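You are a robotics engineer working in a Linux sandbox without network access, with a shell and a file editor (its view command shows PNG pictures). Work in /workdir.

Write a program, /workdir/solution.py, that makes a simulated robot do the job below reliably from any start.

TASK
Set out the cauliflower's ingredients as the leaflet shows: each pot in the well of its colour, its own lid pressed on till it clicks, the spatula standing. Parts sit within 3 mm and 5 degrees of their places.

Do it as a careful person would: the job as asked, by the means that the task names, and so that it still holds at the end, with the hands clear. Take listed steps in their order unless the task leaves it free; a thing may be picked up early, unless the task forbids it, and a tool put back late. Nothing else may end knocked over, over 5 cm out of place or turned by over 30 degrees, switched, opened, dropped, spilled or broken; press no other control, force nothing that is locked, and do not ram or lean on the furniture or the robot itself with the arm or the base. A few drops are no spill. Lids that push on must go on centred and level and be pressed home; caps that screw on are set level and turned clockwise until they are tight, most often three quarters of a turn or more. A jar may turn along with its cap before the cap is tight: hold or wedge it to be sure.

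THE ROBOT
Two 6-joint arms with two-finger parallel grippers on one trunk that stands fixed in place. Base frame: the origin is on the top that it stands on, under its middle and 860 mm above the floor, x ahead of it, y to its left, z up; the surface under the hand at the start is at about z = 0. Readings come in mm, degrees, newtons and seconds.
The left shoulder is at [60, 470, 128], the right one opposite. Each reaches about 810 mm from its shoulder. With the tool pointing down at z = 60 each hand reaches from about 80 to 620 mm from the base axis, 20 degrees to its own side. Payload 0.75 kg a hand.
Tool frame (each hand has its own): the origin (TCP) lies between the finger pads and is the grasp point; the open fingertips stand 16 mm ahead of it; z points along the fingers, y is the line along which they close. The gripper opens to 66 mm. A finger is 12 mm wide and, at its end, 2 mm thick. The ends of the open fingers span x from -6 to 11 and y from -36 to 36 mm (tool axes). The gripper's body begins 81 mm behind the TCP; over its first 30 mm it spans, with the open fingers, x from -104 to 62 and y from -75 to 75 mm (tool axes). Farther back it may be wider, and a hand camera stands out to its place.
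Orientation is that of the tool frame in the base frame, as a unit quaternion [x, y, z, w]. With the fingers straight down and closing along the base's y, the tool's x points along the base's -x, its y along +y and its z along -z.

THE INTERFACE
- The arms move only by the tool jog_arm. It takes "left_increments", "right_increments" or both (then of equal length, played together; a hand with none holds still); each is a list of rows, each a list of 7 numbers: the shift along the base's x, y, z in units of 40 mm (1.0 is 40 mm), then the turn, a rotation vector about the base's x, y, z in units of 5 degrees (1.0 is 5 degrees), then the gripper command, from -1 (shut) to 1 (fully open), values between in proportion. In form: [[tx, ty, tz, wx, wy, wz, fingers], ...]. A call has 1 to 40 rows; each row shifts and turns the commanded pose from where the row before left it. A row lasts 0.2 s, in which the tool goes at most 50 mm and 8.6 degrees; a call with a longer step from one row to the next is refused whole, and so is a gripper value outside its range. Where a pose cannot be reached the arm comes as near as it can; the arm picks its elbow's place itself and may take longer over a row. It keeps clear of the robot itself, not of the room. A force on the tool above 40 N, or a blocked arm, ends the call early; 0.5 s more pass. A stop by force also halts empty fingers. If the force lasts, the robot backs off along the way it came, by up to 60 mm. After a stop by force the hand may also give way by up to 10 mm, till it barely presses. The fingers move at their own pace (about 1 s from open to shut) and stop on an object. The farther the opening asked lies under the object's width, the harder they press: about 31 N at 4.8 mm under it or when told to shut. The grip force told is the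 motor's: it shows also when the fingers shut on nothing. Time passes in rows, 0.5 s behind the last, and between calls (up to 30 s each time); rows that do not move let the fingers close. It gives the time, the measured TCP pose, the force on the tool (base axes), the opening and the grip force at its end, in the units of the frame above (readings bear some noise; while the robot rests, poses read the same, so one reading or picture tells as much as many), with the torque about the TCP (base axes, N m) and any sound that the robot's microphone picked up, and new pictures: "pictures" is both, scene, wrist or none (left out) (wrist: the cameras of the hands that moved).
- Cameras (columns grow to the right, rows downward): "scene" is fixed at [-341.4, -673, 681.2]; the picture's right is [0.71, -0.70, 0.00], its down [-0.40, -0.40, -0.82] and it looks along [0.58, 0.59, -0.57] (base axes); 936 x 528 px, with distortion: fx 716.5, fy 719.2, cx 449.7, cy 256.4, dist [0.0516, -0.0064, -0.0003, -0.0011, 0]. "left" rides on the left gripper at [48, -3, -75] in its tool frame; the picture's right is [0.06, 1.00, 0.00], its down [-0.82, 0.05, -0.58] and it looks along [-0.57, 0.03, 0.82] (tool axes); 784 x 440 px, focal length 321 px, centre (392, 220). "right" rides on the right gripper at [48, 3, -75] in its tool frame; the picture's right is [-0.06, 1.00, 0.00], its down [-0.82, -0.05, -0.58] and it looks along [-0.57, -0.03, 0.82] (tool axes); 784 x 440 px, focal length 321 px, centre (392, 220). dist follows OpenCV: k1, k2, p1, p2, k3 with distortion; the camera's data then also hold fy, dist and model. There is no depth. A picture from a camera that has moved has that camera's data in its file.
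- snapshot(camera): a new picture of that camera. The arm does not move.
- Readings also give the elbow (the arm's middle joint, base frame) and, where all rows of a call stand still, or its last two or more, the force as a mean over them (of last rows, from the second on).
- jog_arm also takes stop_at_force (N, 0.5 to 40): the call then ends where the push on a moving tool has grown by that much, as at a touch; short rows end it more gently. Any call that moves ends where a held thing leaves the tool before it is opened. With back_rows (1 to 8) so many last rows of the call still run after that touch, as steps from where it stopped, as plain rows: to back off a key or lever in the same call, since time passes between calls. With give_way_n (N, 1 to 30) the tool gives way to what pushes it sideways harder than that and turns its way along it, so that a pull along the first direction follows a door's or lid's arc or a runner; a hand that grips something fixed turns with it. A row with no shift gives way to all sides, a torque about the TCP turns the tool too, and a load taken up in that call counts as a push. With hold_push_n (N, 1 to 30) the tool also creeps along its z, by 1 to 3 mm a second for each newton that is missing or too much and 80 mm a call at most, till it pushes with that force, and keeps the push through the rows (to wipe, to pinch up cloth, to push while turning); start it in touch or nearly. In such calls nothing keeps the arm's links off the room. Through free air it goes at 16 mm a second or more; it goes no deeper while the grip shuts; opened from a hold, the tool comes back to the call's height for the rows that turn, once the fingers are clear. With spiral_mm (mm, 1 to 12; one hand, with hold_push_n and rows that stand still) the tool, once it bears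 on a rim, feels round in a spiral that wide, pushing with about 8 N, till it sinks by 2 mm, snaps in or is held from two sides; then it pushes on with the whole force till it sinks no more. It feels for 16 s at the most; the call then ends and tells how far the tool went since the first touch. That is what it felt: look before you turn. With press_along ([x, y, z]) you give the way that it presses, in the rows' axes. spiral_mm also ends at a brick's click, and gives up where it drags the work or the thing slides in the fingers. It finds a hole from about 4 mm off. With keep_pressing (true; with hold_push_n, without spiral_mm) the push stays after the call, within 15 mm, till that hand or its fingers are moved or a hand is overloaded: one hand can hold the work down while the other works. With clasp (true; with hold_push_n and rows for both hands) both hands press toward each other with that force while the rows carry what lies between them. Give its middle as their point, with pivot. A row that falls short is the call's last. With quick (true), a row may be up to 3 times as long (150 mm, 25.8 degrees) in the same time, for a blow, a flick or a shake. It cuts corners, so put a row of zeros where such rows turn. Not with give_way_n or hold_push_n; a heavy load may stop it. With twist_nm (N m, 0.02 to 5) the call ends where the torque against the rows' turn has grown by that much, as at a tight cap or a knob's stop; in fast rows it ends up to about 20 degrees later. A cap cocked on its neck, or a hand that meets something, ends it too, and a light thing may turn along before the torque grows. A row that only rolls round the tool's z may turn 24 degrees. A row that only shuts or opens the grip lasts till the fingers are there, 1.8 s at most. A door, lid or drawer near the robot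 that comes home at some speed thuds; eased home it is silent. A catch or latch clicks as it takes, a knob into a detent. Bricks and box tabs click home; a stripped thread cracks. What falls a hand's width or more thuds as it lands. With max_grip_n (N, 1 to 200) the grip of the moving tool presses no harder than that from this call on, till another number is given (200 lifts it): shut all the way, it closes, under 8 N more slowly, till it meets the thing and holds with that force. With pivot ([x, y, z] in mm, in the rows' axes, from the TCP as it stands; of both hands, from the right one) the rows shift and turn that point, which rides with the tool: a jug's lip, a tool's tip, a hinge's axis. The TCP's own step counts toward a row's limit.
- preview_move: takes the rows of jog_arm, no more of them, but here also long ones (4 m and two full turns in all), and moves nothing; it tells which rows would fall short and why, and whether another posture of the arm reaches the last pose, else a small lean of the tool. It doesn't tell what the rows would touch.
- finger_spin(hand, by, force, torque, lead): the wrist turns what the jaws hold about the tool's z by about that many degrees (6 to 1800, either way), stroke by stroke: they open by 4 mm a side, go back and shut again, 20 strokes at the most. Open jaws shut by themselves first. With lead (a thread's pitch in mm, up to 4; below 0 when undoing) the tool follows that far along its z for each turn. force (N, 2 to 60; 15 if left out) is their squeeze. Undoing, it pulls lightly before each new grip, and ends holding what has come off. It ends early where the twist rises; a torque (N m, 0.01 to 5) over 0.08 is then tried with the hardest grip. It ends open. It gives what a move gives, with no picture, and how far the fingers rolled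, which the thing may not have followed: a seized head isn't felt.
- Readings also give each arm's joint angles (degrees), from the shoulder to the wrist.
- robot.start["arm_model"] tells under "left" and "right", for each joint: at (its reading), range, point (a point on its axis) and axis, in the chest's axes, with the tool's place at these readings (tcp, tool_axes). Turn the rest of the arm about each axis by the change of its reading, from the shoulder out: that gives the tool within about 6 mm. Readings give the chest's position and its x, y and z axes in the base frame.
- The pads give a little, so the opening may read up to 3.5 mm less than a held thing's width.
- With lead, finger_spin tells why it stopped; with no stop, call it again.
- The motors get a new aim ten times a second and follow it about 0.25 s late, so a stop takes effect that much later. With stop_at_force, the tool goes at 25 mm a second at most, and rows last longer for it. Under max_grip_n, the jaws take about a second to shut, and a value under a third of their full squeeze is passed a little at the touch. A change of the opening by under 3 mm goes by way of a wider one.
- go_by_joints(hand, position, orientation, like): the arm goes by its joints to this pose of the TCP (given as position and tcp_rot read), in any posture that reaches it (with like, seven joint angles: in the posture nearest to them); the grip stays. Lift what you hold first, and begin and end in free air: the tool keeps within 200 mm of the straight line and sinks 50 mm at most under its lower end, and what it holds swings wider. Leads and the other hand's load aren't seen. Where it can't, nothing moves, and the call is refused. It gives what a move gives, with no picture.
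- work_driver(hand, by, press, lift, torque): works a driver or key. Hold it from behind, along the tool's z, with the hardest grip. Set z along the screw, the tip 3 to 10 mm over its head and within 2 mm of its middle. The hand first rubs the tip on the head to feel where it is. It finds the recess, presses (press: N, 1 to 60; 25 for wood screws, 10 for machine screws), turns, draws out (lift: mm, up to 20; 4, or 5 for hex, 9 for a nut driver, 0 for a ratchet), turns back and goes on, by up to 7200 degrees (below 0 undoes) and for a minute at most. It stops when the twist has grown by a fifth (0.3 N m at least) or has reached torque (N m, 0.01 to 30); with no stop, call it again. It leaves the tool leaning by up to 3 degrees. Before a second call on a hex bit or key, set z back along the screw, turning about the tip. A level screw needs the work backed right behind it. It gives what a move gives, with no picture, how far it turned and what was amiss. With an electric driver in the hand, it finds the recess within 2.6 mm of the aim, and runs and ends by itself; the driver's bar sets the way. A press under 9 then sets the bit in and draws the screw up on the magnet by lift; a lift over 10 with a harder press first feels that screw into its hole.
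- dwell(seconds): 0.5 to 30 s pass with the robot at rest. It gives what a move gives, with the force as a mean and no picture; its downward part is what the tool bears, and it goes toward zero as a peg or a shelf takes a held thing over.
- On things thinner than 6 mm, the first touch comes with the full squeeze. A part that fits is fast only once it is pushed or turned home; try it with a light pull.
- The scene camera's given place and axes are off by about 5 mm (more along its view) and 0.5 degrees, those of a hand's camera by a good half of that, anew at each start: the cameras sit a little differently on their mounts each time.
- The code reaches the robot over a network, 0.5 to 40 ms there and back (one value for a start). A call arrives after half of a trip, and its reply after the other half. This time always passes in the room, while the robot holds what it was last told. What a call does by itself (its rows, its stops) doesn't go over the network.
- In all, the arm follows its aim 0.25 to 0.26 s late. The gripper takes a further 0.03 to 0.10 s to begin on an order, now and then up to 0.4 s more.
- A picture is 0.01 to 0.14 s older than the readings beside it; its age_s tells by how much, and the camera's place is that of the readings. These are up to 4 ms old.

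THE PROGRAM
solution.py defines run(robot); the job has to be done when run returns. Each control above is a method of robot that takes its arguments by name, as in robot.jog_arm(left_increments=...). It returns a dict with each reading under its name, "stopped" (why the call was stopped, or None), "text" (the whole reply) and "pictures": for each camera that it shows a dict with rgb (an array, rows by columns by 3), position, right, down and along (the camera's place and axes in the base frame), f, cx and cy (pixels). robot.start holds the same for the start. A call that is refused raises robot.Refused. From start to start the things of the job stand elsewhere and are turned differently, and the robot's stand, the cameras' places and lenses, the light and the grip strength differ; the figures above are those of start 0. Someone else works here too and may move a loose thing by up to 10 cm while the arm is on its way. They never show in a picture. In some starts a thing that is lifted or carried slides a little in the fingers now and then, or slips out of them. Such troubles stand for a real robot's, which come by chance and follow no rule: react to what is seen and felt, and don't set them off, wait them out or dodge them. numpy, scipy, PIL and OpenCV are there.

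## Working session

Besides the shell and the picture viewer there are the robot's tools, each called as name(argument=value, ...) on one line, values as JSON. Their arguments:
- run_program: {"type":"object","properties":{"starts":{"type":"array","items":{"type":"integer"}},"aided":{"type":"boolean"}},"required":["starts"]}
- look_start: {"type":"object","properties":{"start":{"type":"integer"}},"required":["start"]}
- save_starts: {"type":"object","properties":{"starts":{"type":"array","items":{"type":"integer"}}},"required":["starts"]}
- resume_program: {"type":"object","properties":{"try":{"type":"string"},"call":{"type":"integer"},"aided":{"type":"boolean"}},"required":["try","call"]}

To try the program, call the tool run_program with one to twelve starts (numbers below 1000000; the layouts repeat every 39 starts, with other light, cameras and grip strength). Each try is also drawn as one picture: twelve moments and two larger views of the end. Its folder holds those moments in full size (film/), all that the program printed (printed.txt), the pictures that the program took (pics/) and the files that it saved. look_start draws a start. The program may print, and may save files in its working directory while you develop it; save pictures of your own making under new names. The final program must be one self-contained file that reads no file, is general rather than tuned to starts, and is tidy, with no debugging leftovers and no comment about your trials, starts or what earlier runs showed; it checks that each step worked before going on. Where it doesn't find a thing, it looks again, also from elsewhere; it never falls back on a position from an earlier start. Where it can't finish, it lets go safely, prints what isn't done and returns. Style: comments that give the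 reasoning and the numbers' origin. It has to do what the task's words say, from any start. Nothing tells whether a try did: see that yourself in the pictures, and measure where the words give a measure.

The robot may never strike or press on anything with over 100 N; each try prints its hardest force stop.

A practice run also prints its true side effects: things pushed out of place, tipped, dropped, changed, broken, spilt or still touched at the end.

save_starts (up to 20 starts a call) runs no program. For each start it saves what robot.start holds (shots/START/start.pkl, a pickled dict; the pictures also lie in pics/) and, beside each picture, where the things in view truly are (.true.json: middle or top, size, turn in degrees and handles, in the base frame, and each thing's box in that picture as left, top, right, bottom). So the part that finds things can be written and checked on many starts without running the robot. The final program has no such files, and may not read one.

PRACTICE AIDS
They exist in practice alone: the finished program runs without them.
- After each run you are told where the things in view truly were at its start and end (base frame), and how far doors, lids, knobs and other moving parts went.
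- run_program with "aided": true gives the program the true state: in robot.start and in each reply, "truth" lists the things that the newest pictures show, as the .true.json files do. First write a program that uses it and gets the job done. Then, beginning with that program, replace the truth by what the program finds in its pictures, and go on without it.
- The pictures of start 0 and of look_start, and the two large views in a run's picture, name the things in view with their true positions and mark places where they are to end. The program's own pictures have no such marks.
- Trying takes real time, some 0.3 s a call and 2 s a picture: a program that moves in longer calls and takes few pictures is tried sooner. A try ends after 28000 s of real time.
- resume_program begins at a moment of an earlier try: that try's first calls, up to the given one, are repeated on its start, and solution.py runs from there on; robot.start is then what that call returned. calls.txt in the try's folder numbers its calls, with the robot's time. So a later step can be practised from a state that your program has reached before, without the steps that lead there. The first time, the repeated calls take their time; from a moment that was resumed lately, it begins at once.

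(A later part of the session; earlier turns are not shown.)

```bash
cd /workdir
cp -r src /tmp/src_021; cat src/50_plan.py
```

```text
# ---------------------------------------------------------------------------------- planning

# What stands about the board, measured in the station frame and kept out of with a margin.
# Boxes: middle, half sizes. Upright cylinders: x, y, radius, top.
FIXED_BOXES = np.array([[0, 0, 0, *BOARD],
                        [115, 635, 0, 150, 140, 76],        # hob
                        [115, 490, 184, 55, 40, 20],        # the pan's handle
                        [-45, -530, 0, 75, 22, 16]], float)     # teaspoon
FIXED_POSTS = np.array([[115, 635, 130, 208], [105, -535, 86, 82], HOLDER])     # pan, bowl, holder
LEAFLET = (192.0, 220.0, 270.0, 27 * DEG)   # foot, half width, top, lean
FOREARM_RADIUS = 42.0


def box_points(x, y, z, step):
    """Points on the edges and faces of a box given by its three ranges."""
    axes = [np.linspace(low, high, int(np.ceil((high - low) / step)) + 1) for low, high in (x, y, z)]
    grid = np.stack(np.meshgrid(*axes), -1).reshape(-1, 3)
    return grid[np.any((grid == grid.min(0)) | (grid == grid.max(0)), 1)]


def with_margin(points, margin):
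    return np.c_[points, np.zeros(len(points)) + margin]


# The hand in the tool frame as points with the room each wants: rail, camera, bracket, wrist.
HAND_BODY = with_margin(np.vstack([
    box_points((-32, 32), (-75, 75), (-111, -75), 22), box_points((38, 56), (-16, 16), (-90, -68), 18),
    box_points((40, 63), (-16, 16), (-111, -82), 30), box_points((-104, -40), (-24, 24), (-160, -104), 30),
    box_points((-34, 34), (-34, 34), (-230, -135), 48)]), 5)
FINGER_POINTS = np.vstack([
    with_margin((1 - s) * FINGER_HULLS[0][:4] + s * FINGER_HULLS[0][[4, 5, 6, 7]], 1.5 + 3 * s)
    for s in np.linspace(0, 1, 12) ** 1.6] + [with_margin(FINGER_HULLS[1], 4)])
FINGERTIP = FINGER_HULLS[0][:4].mean(0) * [1, 0, 1]


def hand_points(opening):
    finger = FINGER_POINTS + [0, opening / 2, 0, 0]
    return np.vstack([finger, finger * [1, -1, 1, 1], HAND_BODY])


class Room:
    """Everything that an arm has to keep clear of, as things stand now."""

    def __init__(self, calibration, block, parts):
        self.block = block
        pole = [[*calibration.base.p[:2], 52, 90], [*calibration.base.p[:2], 34, 1000]]     # of a camera
        # Each arm's foot and waist, as wide as preview_move has them at the most.
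        feet = [[*arm.shoulder[:2], *size] for arm in calibration.arms for size in ((116, 89), (65, 178))]
        self.posts = np.vstack([feet, pole, FIXED_POSTS])
        known = [(p, p.pose or p.last_seen) for p in parts if p.pose or p.last_seen]
        self.middles = np.array([p.middle(pose) for p, pose in known]).reshape(-1, 3)
        self.axes = np.array([pose.axis for _, pose in known]).reshape(-1, 3)
        self.sizes = np.array([(p.radius + 1, p.height / 2) for p, _ in known]).reshape(-1, 2)

    def distances(self, points):
        """How far each point is from each thing; the first four things are the arms' feet."""
        x, y, z = points.T[:, :, None]
        b, c = FIXED_BOXES.T, self.posts.T
        foot, half, top, lean = LEAFLET
        offset = points[:, None] - self.middles
        along = np.sum(offset * self.axes, 2)
        across = np.sqrt(np.maximum(np.sum(offset ** 2, 2) - along ** 2, 0))
        from_block = abs(self.block.pose.inverse() @ points).T[:, :, None]
        return np.hstack([
            outside(np.hypot(x - c[0], y - c[1]) - c[2], z - c[3]), z,
            outside(abs(x - b[0]) - b[3], abs(y - b[1]) - b[4], abs(z - b[2]) - b[5]),
            # If the block has been shifted, the board may or may not have gone with it.
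            outside(*(from_block - np.array([BLOCK, BOARD]).T[:, None])),
            outside((foot - x) * np.cos(lean) + z * np.sin(lean), abs(y) - half, z - top),
            outside(across - self.sizes[:, 0], abs(along) - self.sizes[:, 1])])

    def clearances(self, arm, pose, points):
        """The room that each thing leaves to the forearm and to tool-frame points with margins."""
        body = np.vstack([pose @ points[:, :3], arm.forearm(pose)])
        margins = np.r_[points[:, 3], [FOREARM_RADIUS] * (len(body) - len(points))]
        return np.min(self.distances(body) - margins[:, None], 0)

    def clearance(self, arm, pose, points, slack=0):
        """The least of these, with the arms' feet counted as slimmer by the slack."""
        spare = self.clearances(arm, pose, points)
        return min(spare[:4].min() + slack, spare[4:].min())

    def route(self, arm, start, end, points, stride):
        """A path up, round the shoulder and down, and how cramped it is (0 to inf): cost, path."""
        ease = min(0, arm.ease(start), arm.ease(end)) - 2 * DEG
        tight = [(pose.p, self.clearances(arm, pose, points)) for pose in (start, end)]

        def cramp(path):
            """The tool trails its command, so it wants 14 mm of room and needs 2; less only from
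            things that are as close at an end of the path, and only near that end."""
            total = 0
            for pose in path:
                least, wanted = (
                    np.minimum(room, np.min([c + growth * length(pose.p - p) for p, c in tight], 0))
                    for room, growth in ((2, 0.02), (14, 0.2)))
                lack = np.max((wanted - self.clearances(arm, pose, points)) / (wanted - least + 2))
                if lack > 1 or arm.ease(pose) < ease:
                    return np.inf
                total += max(lack, 0) ** 2
            return total

        def climbs(pose, height):
            """The two best ways from a pose to a height: out of any hole, then at a slant."""
            rise = max(0, height - (pose @ points[:, :3])[:, 2].min())
            inward, out = unit((arm.shoulder - pose.p) * [1, 1, 0]), pose + min(rise, 28) * EZ
            first = arm.line(pose, out, stride * 0.7) if rise else []
            ways, common = [], cramp(first)
            for pull, aside in ((0, 0), (40, 0), (90, 0), (0, 40), (0, -40), (-40, 0)):
                top = pose + (rise * EZ + pull * inward + aside * cross(EZ, inward))
                if sum(cost < 0.3 for cost, _ in ways) < 2:
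                    slope = arm.line(out, top, stride * 0.7) if length(top.p - out.p) > 1 else []
                    ways.append((cramp(slope) + 0.02 * len(ways), [pose] + first + slope))
            return [(cost + 0.2 * common, way) for cost, way in sorted(ways, key=lambda w: w[0])[:2]]

        best = (np.inf, None)
        # The first height passes over any pot or lid, even one that has been moved or dropped;
        # the last is for places at the end of the arm's reach.
        for k, height in enumerate((100, 125, 155, 200, 250, 64)):
            for (a, up), (b, down) in product(climbs(start, height), climbs(end, height)):
                if a + b + 0.05 * k < best[0] and best[0] > 0.6:
                    over = arm.arc(up[-1], down[-1], stride)
                    # A row of rest at the corners lets the tool catch up instead of cutting them.
                    path = up[1:] + up[-1:] + over + down[::-1]
                    best = min(best, (a + b + 0.05 * k + cramp(over), path), key=lambda t: t[0])
            if best[0] <= 0.6:
                break
        return best


class Grip:
    """A way to hold a part: the fingers close across it, the tool pitched against its axis.

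    A positive pitch leans the tool to its camera's side, as an arm that reaches out does.
    """

    def __init__(self, arm, part, pitch):
        self.arm, self.part, self.pitch = arm, part, pitch
        steep, R = abs(pitch) < 30 * DEG, about_y(np.pi + pitch)
        self.width = 2 * part.radius
        # The pads' middle in the tool frame, and how far below the part's top it meets the axis.
        if part.kind == "pot":          # the fingertips stay above the block at the end
            pad, depth = ((3, 0, 8), 10) if steep else ((3, 0, 9), 14)
        elif part.kind == "lid":        # they stay short of the disc's lower face
            pad, depth = ((3.5, 0, 11), 4.5) if abs(pitch) < 100 * DEG else ((3.5, 0, 12.5), 7.5)
        elif steep:                     # the spatula, by the faces of its blade
            pad, depth, self.width = (3, 0, 6), 12, BLADE[1]
        else:                           # or, when it lies flat, by the handle
            pad, depth, self.width, R = (3.5, 0, 13.5), 70, 2 * HANDLE_RADIUS, R @ about_z(np.pi / 2)
        self.held = Pose(pad + depth * R[:, 2], R)      # the part in the tool frame
        self.opening = min(FULL_OPENING, self.width + (22 if part.kind == "spatula" else 16))

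    def hand(self, pose):
        """The tool's pose that has the part at a pose."""
        return pose @ self.held.inverse()

    def loaded(self):
        """The hand's points with those of the part in it."""
        return np.vstack([hand_points(self.width), with_margin(self.held @ self.part.shape, 1)])

    def strain(self, hand):
        """How awkward a tool pose is for the arm; inf if it or the lift from it is out of reach."""
        ease = min(self.arm.ease(hand), self.arm.ease(hand + 25 * EZ))
        if ease < 0 or hand.axis[2] > -0.45:
            return np.inf
        heading = np.arctan2(-hand.R[0, 1], hand.R[1, 1])
        failed = sum(ramp(length(hand.step_to(other)[3:]), 25 * DEG, 5 * DEG)
                     for other in self.part.tried if length(other.p - hand.p) < 25)
        return (0.25 * wrap(heading - self.arm.bearing(hand.p)) ** 2 + 8 * hand.R[2, 1] ** 2
                + 1.5 * (1 + hand.axis[2]) + 0.8 * ramp(ease, 14 * DEG, 0) ** 2 + 0.5 * failed)

    def best_turn(self, room, pose, count=16):
        """Of the poses that are as good as this one, the handiest with room to spare: cost, pose."""
        points, best = hand_points(self.opening), (np.inf, None)
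        poses = [Pose(pose.p, R) for R in self.part.turns(pose, count)]
        for strain, pose in sorted(((self.strain(self.hand(p)), p) for p in poses), key=lambda t: t[0]):
            if strain >= best[0]:
                break
            hand = self.hand(pose)
            spare = room.clearance(self.arm, hand, points, 22)
            away = room.clearance(self.arm, hand + 20 * retreat(hand), points, 22) if spare >= 0 else -1
            cost = strain + 0.6 * ramp(spare, 3, 0) + 0.5 * ramp(away, 14, 0)
            if away >= 0 and cost < best[0] and self.arm.allows(hand):
                best = (cost, pose)
        return best


class Pinch(Grip):
    """The fingertips on the top 3.5 mm of a lid: beside the board they then stay above it."""

    def __init__(self, arm, part, pitch):
        super().__init__(arm, part, pitch)
        self.held = Pose(FINGERTIP + 3.5 * self.held.axis, self.held.R)

    def best_turn(self, room, pose, count=16):
        cost, turned = super().best_turn(room, pose + 2 * EZ, count)    # the tips may brush the board
        return cost, turned and Pose(pose.p, turned.R)


class Touch(Grip):
    """The shut fingertips on the middle of a part's top."""

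    def __init__(self, arm, part, pitch):
        super().__init__(arm, part, pitch)
        self.held, self.opening = Pose(FINGERTIP, self.held.R), 0.0


def retreat(hand):
    """The direction in which open fingers leave a part: backward and up."""
    return unit(0.5 * EZ - hand.axis)


class Planner:
    """Chooses the next carry of a part: to its place, or to a spot from which it can get there."""

    # Pitches at which a part is fitted into its place, stood on a spot, and laid on its side.
    FITTING = np.array([0, 8, 16, 24, -8]) * DEG
    STANDING = np.array([0, 8, 16, 24, -8, -16, -24, 34, -34, 44, -44, 52, -52]) * DEG
    TURNING = np.array([90, -90, 75, -75, 105, -105, 120, -120, 135, -135, 62, -62]) * DEG

    def __init__(self, arms, room, part):
        self.arms, self.room, self.part = arms, room, part
        self.fits = {}

    def picks(self, pose, pitches, manner=Grip):
        """All grips that can take the part from this pose, best first: cost, grip, turned pose."""
        grips = [manner(arm, self.part, pitch) for arm in self.arms for pitch in pitches
                 if length(pose.p - arm.shoulder) < 760]
        found = [(*grip.best_turn(self.room, pose, 36), grip) for grip in grips]
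        return sorted(((cost, grip, start) for cost, start, grip in found if start), key=lambda t: t[0])

    def passable(self, plans):
        """The best of the plans for which the arm also finds a roomy way there and across."""
        for _, (grip, start, end, into_well) in sorted(plans, key=lambda t: t[0])[:5]:
            arm, hand = grip.arm, grip.hand(start)
            above = grip.hand(end + (self.part.entry * into_well + 16) * EZ)
            if all(self.room.route(arm, *way, 34)[0] < 2 + self.part.attempts for way in (
                    (arm.parking, hand + 30 * retreat(hand), hand_points(grip.opening)),
                    (hand, above, grip.loaded()))):
                return grip, start, end, into_well
        return None

    def direct(self, pose):
        """The best single carry from this pose to the part's place, or None."""
        plans = []
        for cost, grip, start in self.picks(pose, self.FITTING):
            key = (grip.arm, grip.pitch)
            if key not in self.fits:
                self.fits[key] = grip.best_turn(self.room, self.part.home, 24)
            more, end = self.fits[key]
            if end:
                plans.append((cost + more + 1.5 * abs(grip.pitch), (grip, start, end, True)))
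        return self.passable(plans)

    def spots(self, radius, towards):
        """Free flat spots, roomy ones near a point first."""
        block = self.room.block
        grid = np.array([(x, y, 0) for x in range(-220, 111, 15) for y in range(-330, 331, 15)], float)
        grid[:, 2] = block.ground(grid)
        free = np.min([np.linalg.norm((grid - block.well(c))[:, :2], axis=1) - r - 2
                       for c, (_, _, r) in WELLS.items()], 0)
        for points, half in ((grid, BOARD), (block.pose.inverse() @ grid, BLOCK)):
            free = np.minimum(free, abs(outside(*(abs(points) - half).T[:2])))
        around = np.min([self.room.distances(grid + (radius + reach) * way + 15 * EZ).min(1) - 15
                         for way in spokes(EZ, 8) for reach in (0, 16)], 0)
        cost = np.linalg.norm(grid - towards, axis=1) / 200 + ramp(free - radius, 14, 3) - around / 8
        good = np.flatnonzero((free > radius + 3) & (around > -9))
        chosen = []
        for spot in grid[good[np.argsort(cost[good])]]:
            if all(length(spot - other) > 25 for other in chosen):
                chosen.append(spot)
        return chosen

    def standing(self, towards):
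        """Poses in which the part can be left upright for a while."""
        part = self.part
        if part.kind == "spatula":      # it stands only in a hole, but there turned any way
            return [Pose(part.home.p, about_z(k * np.pi / 8)) for k in (4, 3, 5, 2, 6, 1, 7, 0)]
        return [part.resting(s, EZ) for s in self.spots(part.radius - 3 * (part.kind == "lid"), towards)]

    def relay(self, picks, poses, leads_on):
        """The first of the poses at which a pick can put the part down to good purpose."""
        for pose in poses if picks else ():
            plans = [(cost + more, (grip, start, end, self.part.kind == "spatula"))
                     for cost, grip, start in picks[:8]
                     for more, end in [grip.best_turn(self.room, pose)] if end]
            plan = plans and leads_on(pose) and self.passable(plans)
            if plan:
                return plan
        return None

    def plan(self):
        """Gives the grip, the part's poses at both ends, and whether it ends in its well."""
        part = self.part
        between = (part.pose.p + part.home.p) / 2
        plan = self.direct(part.pose) or self.relay(
            self.picks(part.pose, self.STANDING), self.standing(between), self.direct)
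        if not plan and part.height == LID_HEIGHT and part.pose.axis[2] > 0.9:
            plan = self.relay(self.picks(part.pose, self.STANDING[:7], Pinch), self.standing(between), self.direct)
        if not plan and part.kind != "spatula":
            # Too far from upright for one swing of the hand: lay it where the hand has room.
            plan = self.relay(
                self.picks(part.pose, self.TURNING),
                (part.resting(s, way) for s in self.spots(28, part.pose.p)[:30] for way in spokes(EZ, 8)),
                lambda pose: any(cost < 1.6 for cost, _, _ in self.picks(pose, self.STANDING[-4:])))
        if not plan:
            raise Trouble(f"no way to take the {part.name} from where it is")
        return plan
```

```bash
cd /workdir && sed -n 1,330p src/60_job.py
```

```text
# --------------------------------------------------------------------------------------- job


def hand_pose(position, heading, pitch=0.0):
    """A tool pose that faces along a heading; a positive pitch points the fingers ahead."""
    return Pose(position, about_z(heading) @ about_y(-pitch) @ DOWN)


class Station:
    """The robot's knowledge of the table, and the moves and looks that keep it up to date."""

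    def __init__(self, robot):
        self.calibration, self.block, self.sounds = Calibration(), Block(), []
        self.arms = [Arm(robot, side, self.calibration, self.sounds) for side in ("left", "right")]
        self.pots = {colour: Round(self.block, "pot", colour) for colour in COLOURS}
        self.lids = {colour: Round(self.block, "lid", colour) for colour in COLOURS}
        self.parts = [*self.pots.values(), *self.lids.values(), Spatula(self.block)]    # in the leaflet's order
        self.parts[-1].last_seen = upright([*HOLDER[:2], BOARD[2] + SPATULA_LENGTH])    # to keep clear of
        self.grip = None        # the hold on the part that is being carried
        self.working = None     # the arm that is out over the table

    # ---- getting about

    def room(self, without=None):
        without = without or (self.grip and self.grip.part)
        return Room(self.calibration, self.block, [p for p in self.parts if p is not without])

    def park(self):
        if self.working:
            self.travel(self.working, self.working.parking, picture=False)
        self.working = None

    def travel(self, arm, end, picture=True):
        """Takes an arm to a pose by the roomiest way, if need be by way of its parking place."""
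        if self.working is not arm:
            self.park()
        self.working, arm.local = arm, np.zeros(6)
        points = self.grip.loaded() if self.grip else hand_points(max(arm.width, arm.opening))
        room, stride = self.room(), 22 if self.grip else 34
        cost, path = room.route(arm, arm.pose, end, points, stride)
        if cost > 2:
            (a, out), (b, back) = (room.route(arm, *way, points, stride)
                                   for way in ((arm.pose, arm.parking), (arm.parking, end)))
            if a + b + 1 < cost:
                cost, path = a + b, out + back
        note("  route", cost, path and len(path))  #dbg
        if path is None:
            raise Trouble("no clear way for the arm")
        arm.follow(path, rest=2 * picture, picture=picture)

    def look(self, arm):
        """The hand camera's view, its pose made exact on whatever rings it shows."""
        view, carried = arm.view(), self.grip and self.grip.part
        hidden = [p.pose @ p.shape for p in self.parts if p.pose and p is not carried]
        if carried:
            hidden.append(arm.pose_at(arm.q) @ self.grip.held @ carried.shape)
        for again in (False, True):
            pose, information, count, due = fit_rings(view, self.block, 1.5 * MODEL_SCATTER, hidden, (6, 3, 2))
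            agrees = count > 0.6 * due and length(pose.p - view.pose.p) < 4
            if agrees or again or due < 2.5 or not self.follow_block(view, hidden):
                break
        view.pose = pose
        if agrees and count > 2.5:
            self.calibration.add(arm, view.mount, view.pose, information)
        arm.local = arm.pose_at(arm.q).step_to(view.pose @ view.mount.inverse())
        keep_view(self, arm, view, (count, due))  #dbg
        return view

    def follow_block(self, view, hidden):
        """Finds the block anew after it has been shifted on the board; whether that worked."""
        starts = [self.block.pose]
        seen = find_block(view)
        if seen:
            starts.append(level(view.pose @ seen.inverse()))
        for start in starts:
            trial = Block(start)
            pose, _, count, due = fit_rings(view, trial, [10, 10, 0.5, 0.002, 0.002, 0.05], hidden, (20, 12, 6, 3, 2))
            if count > max(2, 0.7 * due):
                shift = level(view.pose @ pose.inverse() @ start) @ self.block.pose.inverse()
                note("BLOCK MOVED", shift.p, rotvec(shift.R) / DEG)  #dbg
                self.block.pose = shift @ self.block.pose
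                for part in self.parts:
                    if part.placed:
                        part.pose = shift @ part.pose
                return True
        return False

    # ---- calibration

    def sight_block(self, arm):
        """Takes a picture with an arm that is not calibrated yet, and learns from the rings."""
        calibration, view = self.calibration, arm.view()
        seen = find_block(view)
        if seen is None and not any(s[0] is arm for s in calibration.sightings):
            return None
        if not calibration.sightings:
            turn = level(seen @ view.pose.inverse()).R
            calibration.base = Pose((seen.p - turn @ view.pose.p) * [1, 1, 0], turn)
        view.pose = seen or view.pose
        view.pose, information, count, due = fit_rings(view, self.block, [6] * 3 + [2 * DEG] * 3,
                                                       reaches=(14, 8, 4, 2, 2))
        keep_view(self, arm, view, (count, due))  #dbg
        if count < 3:
            return None
        calibration.add(arm, view.mount, view.pose, information, rounds=3)
        return view

    def find_station(self, arm):
        """Looks for the block from high up, where nothing can be in the way."""
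        side = np.sign(arm.linkage.shoulder[1])
        for x, y, heading, pitch in ((230, 130, 0, -8), (190, 200, -25, 0), (300, 100, 0, -8),
                                     (200, 100, -45, 0), (260, 280, 0, -10), (170, 140, 0, -12)):
            end = self.calibration.base @ hand_pose([x, side * y, 290], side * heading * DEG, pitch * DEG)
            arm.follow(arm.arc(arm.pose, end, 34), rest=2, picture=True)
            view = self.sight_block(arm)
            if view:
                return view
        raise Trouble("the block is not to be seen")

    def within_reach(self, arm, table):
        """Clear tool poses from rows of x, y, z, heading and pitch, mirrored and drawn in for the arm."""
        side, room, points = np.sign(arm.linkage.shoulder[1]), self.room(), hand_points(FULL_OPENING)
        for x, y, z, heading, pitch in table:
            pose = hand_pose([x, side * y, z], side * heading * DEG, pitch * DEG)
            inward = 15 * unit((arm.shoulder - pose.p) * [1, 1, 0]) - 3 * EZ
            for drawn in (pose + k * inward for k in range(15)):
                if arm.ease(drawn) > 2 * DEG and room.clearance(arm, drawn, points) > 14:
                    yield drawn
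                    break

    def calibrate(self, arm):
        """Finds the arm's errors, its camera's colour cast, and its fingers in the picture."""
        self.park()
        self.working = arm
        views = [self.find_station(arm)]
        for pose in self.within_reach(arm, (        # postures that differ in every joint
                (-60, 20, 215, -25, 14), (-25, 120, 190, -80, 10), (-10, 60, 170, 15, 0),
                (-110, 40, 140, -20, 28), (-70, 130, 130, -50, 0), (0, 90, 230, -10, -8),
                (-90, 90, 200, -40, 12), (-40, 150, 220, -60, 8))):
            if len(views) < 6:
                self.travel(arm, pose)
                views += filter(None, [self.sight_block(arm)])
        casts = [c for c in (colour_cast(v, self.block) for v in views) if c is not None]
        if len(casts) < 3:
            raise Trouble("too few sights of the block to calibrate on")
        arm.balance[:] = np.exp(np.median(casts, 0))
        # In the mean of the pictures the fingers stay sharp and the background evens out.
        picture = dict(rgb=np.mean([v.rgb for v in views], 0), f=views[0].focal,
                       cx=views[0].centre[0], cy=views[0].centre[1])
        mount = views[-1].mount
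        place = fit_fingers(View(picture, mount, arm.balance), arm.width)
        if place is None:
            raise Trouble("the fingers are not to be made out")
        arm.camera_shift = place - mount.p
        self.calibration.sightings = [(a, q, m + arm.camera_shift * (a is arm), *rest)
                                      for a, q, m, *rest in self.calibration.sightings]
        self.calibration.solve(3)
        note("calibrated", arm.side, len(views), arm.camera_shift, arm.balance, arm.figures[:8] / DEG)  #dbg

    # ---- finding things

    def overviews(self, arm):
        """High poses from which the arm's camera covers its side of the table."""
        return list(self.within_reach(arm, (
            (-110, 260, 290, 0, -14), (60, 310, 300, 0, -8), (50, 150, 270, 0, 0),
            (-130, 110, 270, -20, -12), (-20, 230, 290, -90, -5), (-20, 330, 290, 30, -5),
            (90, 230, 300, -60, 0), (-150, 330, 290, 0, -22))))

    def register(self, views, colours):
        """Notes where the views show loose parts of these colours. Gives those that they show."""
        seen = []
        for colour in colours:
            for part, (merit, pose) in detect(self.parts, colour, views).items():
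                note("found", part.name, merit, part.middle(pose), pose.axis)  #dbg
                if merit > 0.55 or part.pose is None:
                    part.pose = pose
                    part.sightings = [v for v in views if part.in_sight(v) > 0.7][-3:]
                    seen.append(part)
        return seen

    def rise(self, arm):
        """Takes an arm from wherever it starts straight up, and then to its parking place."""
        arm.anchor()
        high = arm.pose + EZ * max(0, 300 - arm.pose.p[2])
        arm.follow(arm.line(arm.pose, high, 34) + arm.arc(high, arm.parking, 34), rest=0)

    def survey(self, arm, views):
        """Has an arm look over its side of the table, and adds its views to the list."""
        for pose in self.overviews(arm)[:4]:
            self.travel(arm, pose)
            views.append(self.look(arm))

    def search(self, part):
        """Looks for a part where it was last seen, and then over the whole table."""
        last = part.last_seen.p if part.last_seen else EY * (300 if part.kind == "pot" else -300)
        stands = [(arm, pose) for arm in sorted(self.arms, key=lambda a: length(a.shoulder - last))
                  for pose in sorted(self.overviews(arm), key=lambda p: length(p.p - last))]
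        if part.last_seen:
            stands.insert(0, self.viewpoint(last * [1, 1, 0] + 30 * EZ, 0, 270))
        views, best = [], 0
        for arm, stand in stands:
            arm.opening = FULL_OPENING
            self.travel(arm, stand)
            views = views[-2:] + [self.look(arm)]
            merit, pose = detect(self.parts, part.colour, views).get(part, (0, None))
            note("search", part.name, merit, pose and (part.middle(pose), pose.axis))  #dbg
            if merit > best:
                best, found = merit, (pose, [v for v in views if part.in_sight(v, pose) > 0.7])
            if best > 0.52:     # a fainter likeness is followed up only if nothing better shows
                break
        if not best:
            part.attempts += 2      # all has been looked at, so there is little hope in repeating it
            raise Trouble(f"the {part.name} is not to be found")
        part.pose, part.sightings = found

    def viewpoint(self, point, swing, distance=175, along=EZ):
        """An arm and a clear pose from which its camera sees a point, roughly along an axis."""
        room, points, choices = self.room(), hand_points(FULL_OPENING), []
        for arm, turn, pitch, away in product(self.arms, np.arange(-120, 121, 30) * DEG,
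                                              np.array([0, 15, 30, -12, -25]) * DEG, (175, 215, 270)):
            hand = hand_pose(point, arm.bearing(point) + turn, pitch)
            # The point is to lie on the camera's ray that passes just beyond the fingertips.
            eye = hand.R @ unit(np.array([0.42, 0, -0.9]))
            cost = (abs(turn - swing) + 1.5 * abs(pitch) + abs(away - distance) / 100
                    + length(point - arm.shoulder) / 200 + 0.2 * (arm is not self.working)
                    + 6 * ramp(abs(eye @ along), 0.6, 0.2))
            choices.append((cost, arm, hand + (away * eye - hand.R @ arm.mounts[-1].p)))
        for _, arm, hand in sorted(choices, key=lambda c: c[0]):
            if arm.ease(hand) > 2 * DEG and room.clearance(arm, hand, points) > 8:
                return arm, hand
        raise Trouble("no arm can get a look at that place")

    def look_at(self, *where):
        arm, hand = self.viewpoint(*where)
        arm.opening = FULL_OPENING
        self.travel(arm, hand)
        return self.look(arm)

    def locate(self, part):
        """Brings the part's pose up to date from near, wherever it has got to."""
        doubted = False
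        for swing in np.array([0, 60, -60, 30, -30, 0]) * DEG:
            if part.pose is None:
                self.search(part)
            # Only a look at one of its ends tells which way round a toppled pot lies.
            along = part.pose.axis if swing and part.kind == "pot" else EZ
            view = self.look_at(part.pose @ (-part.patch[1] * EZ), swing, 175, along)
            refit = part.fit([view], part.pose, 4, 0.1, 4)
            stayed = part.merit([view], refit) > 0.45 and length(refit.p - part.pose.p) < 8
            views = part.sightings[-3:] + [view] if stayed else [view]
            merit, pose = detect(self.parts, part.colour, [view], views[:-1]).get(part, (0, None))
            if merit < 0.5 and stayed and part.belief(views, refit) > merit:
                merit, pose = part.belief(views, refit), refit
            note("locate", part.name, merit, len(views), pose and (part.middle(pose), pose.axis), part.paint_shown(view))  #dbg
            if merit < 0.5 and not stayed and not doubted and part.paint_shown(view) > 0.2:
                doubted = True      # its paint is still there, and one view may just be poor
            elif merit < 0.42:
                doubted = False
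                part.lose()
            else:
                part.pose, part.sightings = pose, views
                self.keep_track(view, part)
                # A part that does not stand flat is seen from two sides before it is believed.
                if merit > 0.5 and (pose.axis[2] > 0.999 or (swing and len(views) > 1)):
                    return
        if part.pose is None:
            raise Trouble(f"the {part.name} cannot be made out")

    def keep_track(self, view, near):
        """Notices loose parts about another one that are not, or no longer, where they were."""
        gone = {p.colour for p in self.parts if not p.placed and (
            p.pose is None or p.in_sight(view) > 0.9 and length(p.pose.p - near.pose.p) < 160
            and p.merit([view], p.fit([view], p.pose, 3, 0.05, 3)) < 0.35)}
        self.register([view], gone - {near.colour})


class Job(Station):
    """The handling of the parts."""

    def settle(self, arm, goal, tolerance, tip=np.zeros(3), way=EZ):
        """Brings a point of the tool to its goal in free air, within a tolerance sideways."""
        slant = arm.slant(goal, way)
        for _ in range(3):
            arm.follow(arm.line(arm.pose, goal + slant, 10) + [goal + slant * share for share in (1, 0.5, 0)])
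            miss = arm.pose @ tip - goal @ tip
            note("  settle", about_z(-arm.bearing(goal.p)) @ miss)  #dbg
            if length(miss * [1, 1, 0.4]) < tolerance:
                break

    def listen(self, part=None):
        """Whether the lid being fitted is fast. It snaps as it takes and pops if it is wrenched
        loose again, so the last sound counts. A pop at another time puts every lid in doubt."""
        if self.sounds and part and part.kind == "lid":
            part.snapped = self.sounds[-1] != "pop"
        elif "pop" in self.sounds:
            for lid in self.lids.values():
                lid.snapped = lid.placed = False
        self.sounds.clear()
        return bool(part and part.snapped)

    # ---- taking hold

    def pick(self, grip, pose):
        """Takes hold of the part, which is known to within a few millimetres to have this pose."""
        arm, part, hand = grip.arm, grip.part, grip.hand(pose)
        room, points, back = self.room(part), hand_points(FULL_OPENING), retreat(hand)
        height = next((h for h in (45, 35, 28) if arm.ease(hand + h * back) > 0
                       and room.clearance(arm, hand + h * back, points) > 3), 22)
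        arm.opening = grip.opening
        self.travel(arm, hand + height * back)
        view = self.look(arm)
        flat = pose.axis[2] > 0.9999 and part.kind != "spatula"
        pose = part.fit(part.sightings[-2:] + [view], pose, np.array([3, 3, 0.4 if flat else 3]),
                        1e-3 if flat else 0.06, 3)
        if flat:
            pose = part.fit([view], pose, np.array([2, 2, 0.1]), 1e-3, 1)
        note("hover", part.name, part.merit([view], pose), pose.p - part.pose.p, pose.axis)  #dbg
        least = 0.2 if part.kind == "spatula" else 0.33     # from above, little of its blade shows
        if part.merit([view], pose) < least + 0.15 * ramp(length(pose.p - part.pose.p), 1.5, 4):
            part.lose()
            self.register([view], [part.colour])
            raise Trouble(f"the {part.name} is no longer where it was")
        part.pose, hand = pose, grip.hand(pose)
        aimed = hand.p
        self.settle(arm, hand + 19 * back, 1.8, way=back)
        for again in (False, True):
            arm.follow(arm.line(arm.pose, hand, 7), free=False)
            miss = arm.pose.p - aimed
            note("at grasp", about_z(-arm.bearing(hand.p)) @ miss, arm.pose.step_to(hand)[3:] / DEG)  #dbg
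            if length(miss) > 5:
```

```bash
cd /workdir && sed -n 331,600p src/60_job.py; cat src/90_run.py; cat dev/dbg.py
```

```text
                raise Trouble(f"the fingers did not get down round the {part.name}")
            if length(miss) < 2 or again:
                break
            hand = hand + -0.7 * miss
            arm.follow(arm.line(arm.pose, hand + 12 * back, 7), rest=0)
        part.handled, part.sightings = True, []
        arm.set_fingers(0.0)
        note("gripped", arm.width, arm.reply[arm.side + "_gripper_force"], arm.pose.step_to(hand)[:3])  #dbg
        if not -5 < arm.width - grip.width < 2:     # the pads give by up to 3.5 mm
            raise Trouble(f"the fingers did not close on the {part.name}")
        held = arm.pose.inverse() @ pose
        held.p[1] -= (arm.pose.inverse() @ aimed)[1]    # the fingers centre it and turn it square
        grip.held = Pose(held.p, turn_onto(held.axis, held.axis * [1, 0, 1]) @ held.R)
        self.grip = grip

    def measure_hold(self, end):
        """Looks how the part sits in the fingers, and whether it can still be set down so."""
        grip, arm, part = self.grip, self.grip.arm, self.grip.part
        if arm.width < grip.width - 6:
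            raise Trouble(f"the {part.name} has slipped out")
        view = self.look(arm)
        view.pose = view.mount
        merit, held = part.fit_held(view, grip.held)
        note("hold", merit, held.p, "moved", held.p - grip.held.p, angle(held.axis, grip.held.axis) / DEG, grip.arm.width)  #dbg
        if merit > 0.35:
            grip.held = held
        hand = grip.hand(end)
        if arm.ease(hand) < -3 * DEG or self.room().clearance(arm, hand, hand_points(grip.opening)) < -3:
            raise Trouble(f"the {part.name} has slid too far in the fingers")

    # ---- putting in place

    def lower(self, grip, goal, above, push):
        """Lowers the part to a height above its goal and pushes; gives the height reached."""
        arm, hand = grip.arm, grip.hand(goal + above * EZ)
        path = arm.line(arm.pose, hand, 4) if arm.pose.p[2] - hand.p[2] > 3 else []
        arm.follow(path + [hand], free=False, push=np.r_[np.zeros(len(path)), push])
        now = arm.pose @ grip.held
        note("  lower %g %gN" % (above, push), now @ (-grip.part.height * EZ) - goal @ (-grip.part.height * EZ), now.axis[:2] / DEG, np.array(arm.reply[arm.side + "_force"]))  #dbg
        return now.p[2] - goal.p[2]

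    def lift(self, arm, height, picture=False):
        arm.relax()
        arm.follow(arm.line(arm.pose, arm.pose + height * EZ, 6), rest=2, picture=picture)

    def fit_in(self, end):
        """Lowers the held part into its well, or a lid into its pot, pushes it home and lets go."""
        grip, arm, part = self.grip, self.grip.arm, self.grip.part
        self.travel(arm, grip.hand(end + (part.entry + 16) * EZ))
        self.listen()
        pot = self.pots[part.colour] if part.height == LID_HEIGHT else None
        # If the aim that was measured fails twice, the places round it are tried.
        for offset in [np.zeros(3)] * 2 + list(1.5 * spokes(EZ, 4)):
            self.measure_hold(end)
            goal = Pose(part.home.p + offset, end.R)
            if pot:     # it has some play in its well
                goal = goal + np.clip(pot.pose.p - pot.home.p, -WELL_PLAY, WELL_PLAY) * [1, 1, 0]
            self.settle(arm, grip.hand(goal + (part.entry + 4) * EZ), 0.9, grip.held @ (-part.height * EZ))
            # A light probe first: on the rim the part stays at its entry depth.
            height = self.lower(grip, goal, max(part.entry - 7, 0), 2)
            if height < part.entry - 2.5:
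                for push in (6, 10) if pot else (3, 8):     # much more slides it in the fingers
                    if height > -4 and not (self.listen(part) if pot else height < 0.8):
                        height = self.lower(grip, goal, 0, push)
                if pot and height < -4:
                    pot.lose()
                    raise Trouble(f"the {pot.name} is not under its lid")
                if height < 4:      # a lid that is in is never lifted again: its pot may come along
                    return self.release(goal, 6)
            self.lift(arm, part.entry + 14 - height, picture=True)
        raise Trouble(f"the {part.name} does not go in")

    def put_down(self, end):
        """Sets the held part down on a free spot."""
        grip, arm = self.grip, self.grip.arm
        self.travel(arm, grip.hand(end + 20 * EZ))
        self.measure_hold(end)
        self.settle(arm, grip.hand(end + 5 * EZ), 2.0)
        self.lower(grip, end, 0, 2)
        self.release(end, 8)

    def release(self, pose, room):
        """Takes the load off, opens each finger by some millimetres and backs away."""
        arm, part = self.grip.arm, self.grip.part
        arm.relax()
        part.pose, opening, self.grip = pose, min(self.grip.width + 2 * room, FULL_OPENING), None
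        arm.set_fingers(opening)
        arm.follow(arm.line(arm.pose, arm.pose + 32 * retreat(arm.pose), 10), rest=2, picture=True)

    def press(self, lid):
        """Presses a lid that lies in its pot home with the shut fingertips, harder and harder."""
        touches = Planner(self.arms, self.room(lid), lid).picks(lid.home, Planner.FITTING, Touch)
        if not touches:
            raise Trouble(f"no way to press the {lid.name}")
        _, touch, goal = touches[0]
        touch.arm.opening = touch.opening
        self.travel(touch.arm, touch.hand(goal + 25 * EZ))
        self.look(touch.arm)
        self.settle(touch.arm, touch.hand(goal + 8 * EZ), 1.5)
        self.listen(lid)
        for push in (6, 12, 18, 24):    # with the joints' friction that reads just short of a stop
            height = self.lower(touch, goal, 0, push)
            if self.sounds or height < -4:
                break
        else:       # a lid that is right down and stays silent under all that had snapped before
            lid.snapped |= height < 2
        self.lift(touch.arm, 30)

    # ---- checking

    def shown_in_place(self, part, views):
        """Whether the views show the part in its place, well within the task's 3 mm and 5 degrees."""
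        near = part.kind != "spatula"       # the fingers may still be round it
        pose = part.fit(views, part.pose, 1.5, 0.04, 2.5, held=near)
        # One view tells the distance to a thing only half as well as its place across the line of sight.
        ray = unit(views[0].pose.p - pose.p) * (len(views) == 1)
        distance, turn = part.miss(pose + -0.5 * ray * ((pose.p - part.home.p) @ ray))
        merit = part.merit(views, pose, held=near)
        note("check", part.name, len(views), merit, distance, turn / DEG, pose.p - part.home.p, pose.axis[:2] / DEG)  #dbg
        if merit < (0.55 if part.kind == "lid" else 0.4):
            return False
        part.pose = pose
        return distance < 2.3 and turn < 3.5 * DEG

    def verify(self, part, views=()):
        """Looks from up to three more sides until the part is seen to be in its place.

        One view can't tell how the tall spatula leans along its line of sight, so that takes two.
        """
        views, tall = list(views), part.kind == "spatula"
        for swing in (None, 70 * DEG, 0, -70 * DEG) if views else (0, 70 * DEG, -70 * DEG):
            if swing is not None:
                views.append(self.look_at(part.home @ (-part.patch[1] * EZ), swing, 215))
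            if len(views) > tall and self.shown_in_place(part, views[-1 - tall:]):
                return True
        return False

    def finish(self, part, views=()):
        """Decides whether the part is in its place; a lid that lies there is first pressed home."""
        def close():
            distance, turn = part.miss(part.pose)
            return distance < 4.5 and turn < 8 * DEG

        part.placed = close() and self.verify(part, views)
        if part.kind == "lid":
            if not (self.listen(part) and part.placed) and close():
                part.placed = False
                self.press(part)
                part.placed = self.verify(part) and self.listen(part)
            if not part.placed:
                self.join(part)
        return part.placed

    def join(self, lid):
        """From now on treats a lid that has snapped on and its pot as one."""
        pot = self.pots[lid.colour]
        if self.listen(lid) and pot in self.parts:
            lid.take_in(pot)
            self.parts.remove(pot)

    def inspect(self):
        """Looks once more at all that has been placed; what is not right counts as loose again."""
        self.listen()
        for part in self.parts:
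            if part.placed and not (part.kind == "pot" and self.lids[part.colour].placed):
                part.placed = self.verify(part)

    # ---- the whole

    def carry(self, part):
        """One carry: to the part's place if the hand can do that, else a stage on the way."""
        self.locate(part)
        if part.handled and self.finish(part):
            return
        if part.height == LID_HEIGHT and part.tried and part.miss(part.pose)[0] > 60:
            pot = self.pots[part.colour]    # the last try may have upset it
            pot.placed = self.verify(pot)
            if not pot.placed:
                return
        grip, start, end, into_well = Planner(self.arms, self.room(part), part).plan()
        note("plan", part.name, grip.arm.side, grip.pitch / DEG, grip.hand(start).p, grip.hand(start).axis, grip.hand(end).p, grip.hand(end).axis, into_well)  #dbg
        part.tried += [grip.hand(start), grip.hand(end)]
        self.pick(grip, start)
        if into_well:
            self.fit_in(end)
            self.finish(part, [self.look(grip.arm)])
        else:
            self.put_down(end)
            del part.tried[-2:]

    def let_go(self, at_once):
        """Sets down what is still held, and gets the open hand clear."""
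        arm, grip = self.working, self.grip
        arm.relax()
        if grip and arm.width > grip.width / 2:
            part, pose = grip.part, arm.pose @ grip.held
            offset = pose.p - part.home.p
            seated = length(offset[:2]) < 4 and -4 < offset[2] < part.entry - 2.5
            if not (at_once or seated or abs(part.gaps(pose).min()) < 2):
                self.lift(arm, 25)
                arm.anchor()
                if part.kind == "lid":
                    self.join(part)
                planner = Planner([arm], self.room(), part)
                for spot in planner.standing(arm.pose.p):
                    end = grip.best_turn(planner.room, spot)[1]
                    if end:
                        return self.put_down(end)
            self.release(pose, 6)
        else:
            if grip:
                grip.part.pose, self.grip = grip.part.resting((arm.pose @ grip.held).p, EZ), None
                grip.part.lose()
            arm.set_fingers(max(arm.opening, min(arm.width + 12, FULL_OPENING)))
            if arm.pose.p[2] < 150:
                arm.follow(arm.line(arm.pose, arm.pose + 40 * retreat(arm.pose), 10), free=False)
        arm.anchor()

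    def attempt(self, step, *arguments):
        """Does a step; if that fails, says why and frees the hand. Gives whether it worked."""
        try:
            step(*arguments)
            return True
        except Trouble as trouble:
            print("Trouble:", trouble)
            note("TROUBLE", trouble)  #dbg
        for at_once in (False, False, True) if self.working else ():
            try:
                self.let_go(at_once)
                break
            except Trouble as trouble:
                print("Trouble in letting go:", trouble)
                note("TROUBLE2", trouble)  #dbg
        return False

    def insist(self, step, *arguments):
        return any(self.attempt(step, *arguments) for _ in range(3))

    def prepare(self):
        """Calibrates both arms and finds the parts. Gives whether the work can begin."""
        if not all(self.insist(self.rise, arm) for arm in self.arms):
            return False
        views = []
        for arm in self.arms:
            if not self.insist(self.calibrate, arm):
                return False
            self.attempt(self.survey, arm, views)
        self.register(views, WELLS)
        return True

    def next_part(self):
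        """The first part in the leaflet's order that is still loose and worth another attempt."""
        return next((p for p in self.parts if not p.placed and p.attempts < 12
                     and (p.kind != "lid" or self.pots[p.colour].placed)), None)

    def assemble(self):
        for _ in range(4):
            while part := self.next_part():
                part.attempts += 1
                self.attempt(self.carry, part)
            if self.attempt(self.inspect) and not self.next_part():
                break


def run(robot):
    job = Job(robot)
    if job.prepare():
        job.assemble()
    job.insist(job.park)
    undone = [part.name for part in job.parts if not part.placed]
    print("Not done: " + ", ".join(undone) if undone else "All parts are in their places.")


import pickle, time, traceback
np.set_printoptions(precision=2, suppress=True, linewidth=400)
_LOG = open("notes.txt", "w"); _VIEWS = open("views.pkl", "wb"); _MOVES = open("moves.pkl", "wb"); _STATE = dict(calls=0, t=0, truth={})
def _fmt(a):
    if isinstance(a, (float, np.floating)): return "%.2f" % a
    if isinstance(a, tuple): return " ".join(map(_fmt, a))
    return " ".join(str(a).split())
def note(*a):
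    print("[%d %.0fs]" % (_STATE["calls"], _STATE["t"]), *map(_fmt, a), file=_LOG, flush=True)
def keep_move(arm, q, before, free, rest, rows, run):
    pickle.dump(dict(call=_STATE["calls"], t=_STATE["t"], side=arm.side, goal=q, before=before, q=arm.q, free=free, rest=rest, rows=rows, run=run, drag=arm.drag, trim=arm.trim.copy(), cmd=arm.linkage.inverse(arm.aim)[0], levers=arm.levers(q), held=arm.opening == 0), _MOVES); _MOVES.flush()
def keep_view(job, arm, view, count):
    _STATE["job"] = job
    pickle.dump(dict(call=_STATE["calls"], side=arm.side, pose=(view.pose.p, view.pose.R), mount=(view.mount.p, view.mount.R), width=arm.width, balance=arm.balance.copy(), count=count,
        png=cv2.imencode(".png", arm.picture["rgb"])[1], f=(arm.picture["f"], arm.picture["cx"], arm.picture["cy"]), truth=arm.reply.get("truth"), base=(job.calibration.base.p, job.calibration.base.R),
        held=job.grip and (job.grip.part.name, job.grip.held.p, job.grip.held.R), block=(job.block.pose.p, job.block.pose.R), local=arm.local, handled=[p.name for p in job.parts if p.handled],
        parts={p.name: (p.pose.p, p.pose.R, p.placed) for p in job.parts if p.pose is not None}), _VIEWS); _VIEWS.flush()
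class _Spy:
    def __init__(s, robot): s._r = robot; s.start = robot.start; s.Refused = robot.Refused
    def __getattr__(s, n):
        def f(*a, **k):
            r = getattr(s._r, n)(*a, **k); _STATE["calls"] += 1; _STATE["t"] = r.get("time", _STATE["t"])
            if _STATE["t"] > 1500: raise RuntimeError("dev time cap")
            odd = [l for l in r["text"].split("\n") if not l.startswith(("time", "left_", "right_", "chest", "left joints", "right joints", "pictures", "truth", "stops so far", "taken"))]
            if odd: note("  >>", [l[:130] for l in odd])
            return r
        return f
_run = run
def run(robot):
    t = time.time(); c = time.process_time()
    try: _run(_Spy(robot))
    except Exception: note(traceback.format_exc()[-900:]); print(traceback.format_exc()[-400:])
    note("end", "real %.0f cpu %.0f" % (time.time() - t, time.process_time() - c))
```

```bash
cd /workdir && for d in runs/01[6-9]_* runs/02*; do if grep -q "left the tool\|slipped out" $d/notes.txt 2>/dev/null; then echo "== $d"; grep -v route $d/notes.txt | grep -n "plan\|TROUBLE\|search\|locate" | awk '/TROUBLE.*(left the tool|slipped)/{print prev; print; c=3; next} c>0{print; c--} /plan/{prev=$0}' | cut -c1-150; fi; done | head -120
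```

```text
== runs/017_start16
40:[55 168s] plan teal pot left 24.00 [-189. 387.33 39.12] [ 0. 0.41 -0.91] [ 47.87 -43.5 70.53] [ 0.11 -0.39 -0.91] True
46:[60 181s] TROUBLE the left arm fell short: stopped in row 11 (left hand): the held thing left the tool; the commanded pose is now the measured one
47:[65 192s] search teal pot 0.56 [-149.71 381.89 22.12] [ 1. -0.01 -0. ]
48:[66 194s] locate teal pot 0.53 2 [-149.1 382.24 22. ] [ 1. -0.01 -0.01] 0.94
49:[67 200s] locate teal pot 0.62 3 [-149.3 382.76 23.12] [ 1. -0. -0.] 0.94
== runs/017_start27
124:[147 395s] plan blue pot left 0.00 [-109.68 256.36 49.82] [-0. -0. -1.] [-38.5 72.4 70. ] [-0. 0. -1.] True
130:[152 404s] TROUBLE the left arm fell short: stopped in row 8 (left hand): the held thing left the tool; the commanded pose is now the measured one
131:[157 410s] search blue pot 0.79 [-109.67 258.87 31.76] [-0. 0. 1.]
132:[158 414s] locate blue pot 0.79 2 [-109.47 258.8 31.6 ] [0. 0. 1.] 0.35
133:[158 414s] plan blue pot left 0.00 [-107.35 256.68 49.6 ] [-0. -0. -1.] [-40. 72. 70.] [ 0. 0. -1.] True
== runs/017_start34
156:[181 478s] plan teal lid right 0.00 [ -31.24 -327.17 33.87] [ 0. 0. -1.] [ 49.75 -40.97 88.5 ] [-0. -0. -1.] True
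162:[186 488s] TROUBLE the right arm fell short: stopped in row 14 (right hand): the held thing left the tool; the commanded pose is now the measured 
163:[191 495s] search teal lid 0.87 [ -14.49 -301.23 19.83] [-0. -0. 1.]
164:[192 497s] locate teal lid 0.81 2 [ -14.66 -301.01 19.77] [-0. -0. 1.] 0.48
168:[196 514s] locate teal pot 0.57 1 [ 45.77 -44.84 54.02] [0.06 0.01 1. ] 0.54
== runs/017_start4
62:[76 195s] plan orange pot left 0.00 [159.83 326.48 39.97] [-0.3 -0.01 -0.96] [ 50.12 109.88 70. ] [-0. 0. -1.] True
68:[81 208s] TROUBLE the left arm fell short: stopped in row 17 (left hand): the held thing left the tool; the commanded pose is now the measured one
69:[86 215s] search orange pot 0.73 [145.83 262.98 25.73] [0.35 0.01 0.94]
70:[87 218s] locate orange pot 0.73 2 [145.7 262.61 26.05] [0.35 0. 0.94] 0.66
71:[88 222s] locate orange pot 0.75 3 [145.91 262.49 25.54] [0.35 0. 0.94] 0.62
86:[103 255s] plan green pot left -34.00 [-185.32 146.94 24.71] [ 0.83 -0. -0.56] [-187.12 23.05 31.78] [-0.21 0.52 -0.83] False
92:[108 266s] TROUBLE the left arm fell short: stopped in row 8 (left hand): the held thing left the tool; the commanded pose is now the measured one
93:[113 276s] search green pot 0.60 [-199.57 167.58 16.8 ] [-1. 0.06 -0. ]
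94:[114 279s] locate green pot 0.61 2 [-199.67 167.49 16.58] [-1. 0.06 -0. ] 0.89
95:[115 284s] locate green pot 0.71 3 [-199.7 167.41 16.86] [-1. 0.06 -0. ] 0.84
== runs/017_start8
89:[110 288s] plan green pot left -34.00 [-197.64 144.36 24.18] [ 0.59 -0.58 -0.56] [-184.68 39.68 31.78] [-0.4 0.4 -0.83] False
95:[115 306s] TROUBLE the left arm fell short: stopped in row 13 (left hand): the held thing left the tool; the commanded pose is now the measured one
96:[120 314s] search green pot 0 None
97:[121 317s] search green pot 0 None
98:[122 320s] search green pot 0.68 [-191.63 309.16 13.96] [ 0.97 0.22 -0.05]
== runs/019_start24
88:[101 249s] plan red pot left 0.00 [158.96 280.56 38.15] [-0. -0. -1.] [-39.22 -6.9 70. ] [-0. 0. -1.] True
94:[106 258s] TROUBLE the left arm fell short: stopped in row 10 (left hand): the held thing left the tool; the commanded pose is now the measured one
95:[111 265s] search red pot 0.54 [153.51 221.54 3.27] [ 0.19 0.97 -0.12]
96:[112 267s] locate red pot 0.64 1 [151.48 229.01 14. ] [-0.11 -0.99 -0.08] 0.88
97:[113 273s] locate red pot 0.71 2 [150.49 229.81 17.44] [-0.13 -0.99 -0. ] 0.67
128:[148 355s] plan blue pot left 0.00 [-55.5 197.36 49.95] [ 0. -0. -1.] [-38.5 72.4 70. ] [-0. 0. -1.] True
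134:[153 364s] TROUBLE the left arm fell short: stopped in row 8 (left hand): the held thing left the tool; the commanded pose is now the measured one
135:[158 370s] search blue pot 0.71 [-59.14 199.05 32.13] [-0. 0. 1.]
136:[159 372s] locate blue pot 0.72 2 [-59.18 199.09 32.19] [-0. 0. 1.] 0.35
137:[159 372s] plan blue pot left 0.00 [-59.18 196.09 50.19] [ 0. -0. -1.] [-40. 72. 70.] [ 0. 0. -1.] True
== runs/020_start25
29:[41 127s] plan purple pot right 16.00 [ -9.34 121.62 86.54] [ 0.09 0.26 -0.96] [ 48.48 -115.52 70.52] [ 0.19 0.19 -0.96] True
35:[47 145s] TROUBLE the right arm fell short: stopped in row 9 (right hand): the held thing left the tool; the commanded pose is now the measured one
36:[53 158s] search purple pot 0.80 [ -1.49 115.79 68.09] [ 0. -0. 1.]
37:[54 161s] locate purple pot 0.81 2 [ -1.48 115.83 68.07] [ 0. -0. 1.] 0.57
38:[54 161s] plan purple pot right 16.00 [ -0.96 116.27 86.59] [ 0.21 0.18 -0.96] [ 48.66 -115.82 70.52] [ 0.27 0.07 -0.96] True
== runs/020_start32
141:[157 354s] plan red pot left 8.00 [163.55 169.11 37.99] [ 0.12 -0.07 -0.99] [-39.07 -5.61 70.34] [ 0.07 -0.12 -0.99] True
148:[163 367s] TROUBLE the left arm fell short: stopped in row 12 (left hand): the held thing left the tool; the commanded pose is now the measured on
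149:[168 374s] search red pot 0.74 [174.78 217.84 19.95] [0. 0. 1.]
150:[169 377s] locate red pot 0.75 2 [174.75 218.08 19.43] [0. 0. 1.] 0.52
151:[169 377s] plan red pot left 8.00 [176.17 216.88 37.77] [ 0.11 -0.09 -0.99] [-40. -5.86 70.34] [-0. -0.14 -0.99] True
== runs/020_start34
53:[69 225s] plan teal pot left 8.00 [ 71.16 253.66 49.76] [ 0.11 -0.09 -0.99] [ 48.93 -45.61 70.34] [ 0.07 -0.12 -0.99] True
61:[77 238s] TROUBLE the left arm fell short: stopped in row 8 (left hand): the held thing left the tool; the commanded pose is now the measured one
62:[82 245s] search teal pot 0.61 [ 70.13 257.97 31.65] [0. 0. 1.]
63:[83 247s] locate teal pot 0.65 2 [ 70.72 257.96 31.26] [ 0. -0. 1.] 0.31
64:[83 247s] plan teal pot left 8.00 [ 72.55 257.64 49.6 ] [ 0.14 -0.02 -0.99] [ 48. -45.86 70.34] [-0. -0.14 -0.99] True
== runs/021_start20
247:[284 679s] plan red lid right 16.00 [-147.78 -354.59 25.05] [ 0.49 0.06 -0.87] [-39.91 -3.68 89.04] [ 0.07 0.27 -0.96] True
253:[289 695s] TROUBLE the right arm fell short: stopped in row 17 (right hand): the held thing left the tool; the commanded pose is now the measured 
254:[294 703s] search red lid 0.91 [-140.51 -305.08 13.28] [-0.62 -0.02 0.78]
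255:[295 706s] locate red lid 0.91 2 [-140.61 -305.06 13.05] [-0.62 -0.01 0.78] 0.51
256:[296 710s] locate red lid 0.88 3 [-140.64 -305.01 13.24] [-0.62 -0.01 0.78] 0.56
== runs/021_start45
152:[176 444s] plan teal lid right -8.00 [ 158. -395.74 21.28] [-0.13 -0.05 -0.99] [ 51.53 -40.47 87.91] [-0.1 -0.1 -0.99] True
158:[181 456s] TROUBLE the right arm fell short: stopped in row 13 (right hand): the held thing left the tool; the commanded pose is now the measured 
159:[186 464s] search teal lid 0.87 [ 153.36 -410.14 5.91] [-0.04 0.02 1. ]
160:[187 467s] locate teal lid 0.84 2 [ 152.84 -409.42 7.69] [-0. 0. 1.] 0.49
162:[188 473s] plan teal lid right 24.00 [ 153.95 -408.78 22.67] [-0.35 -0.2 -0.91] [ 47.1 -44.9 88.97] [ 0.29 0.29 -0.91] True
```

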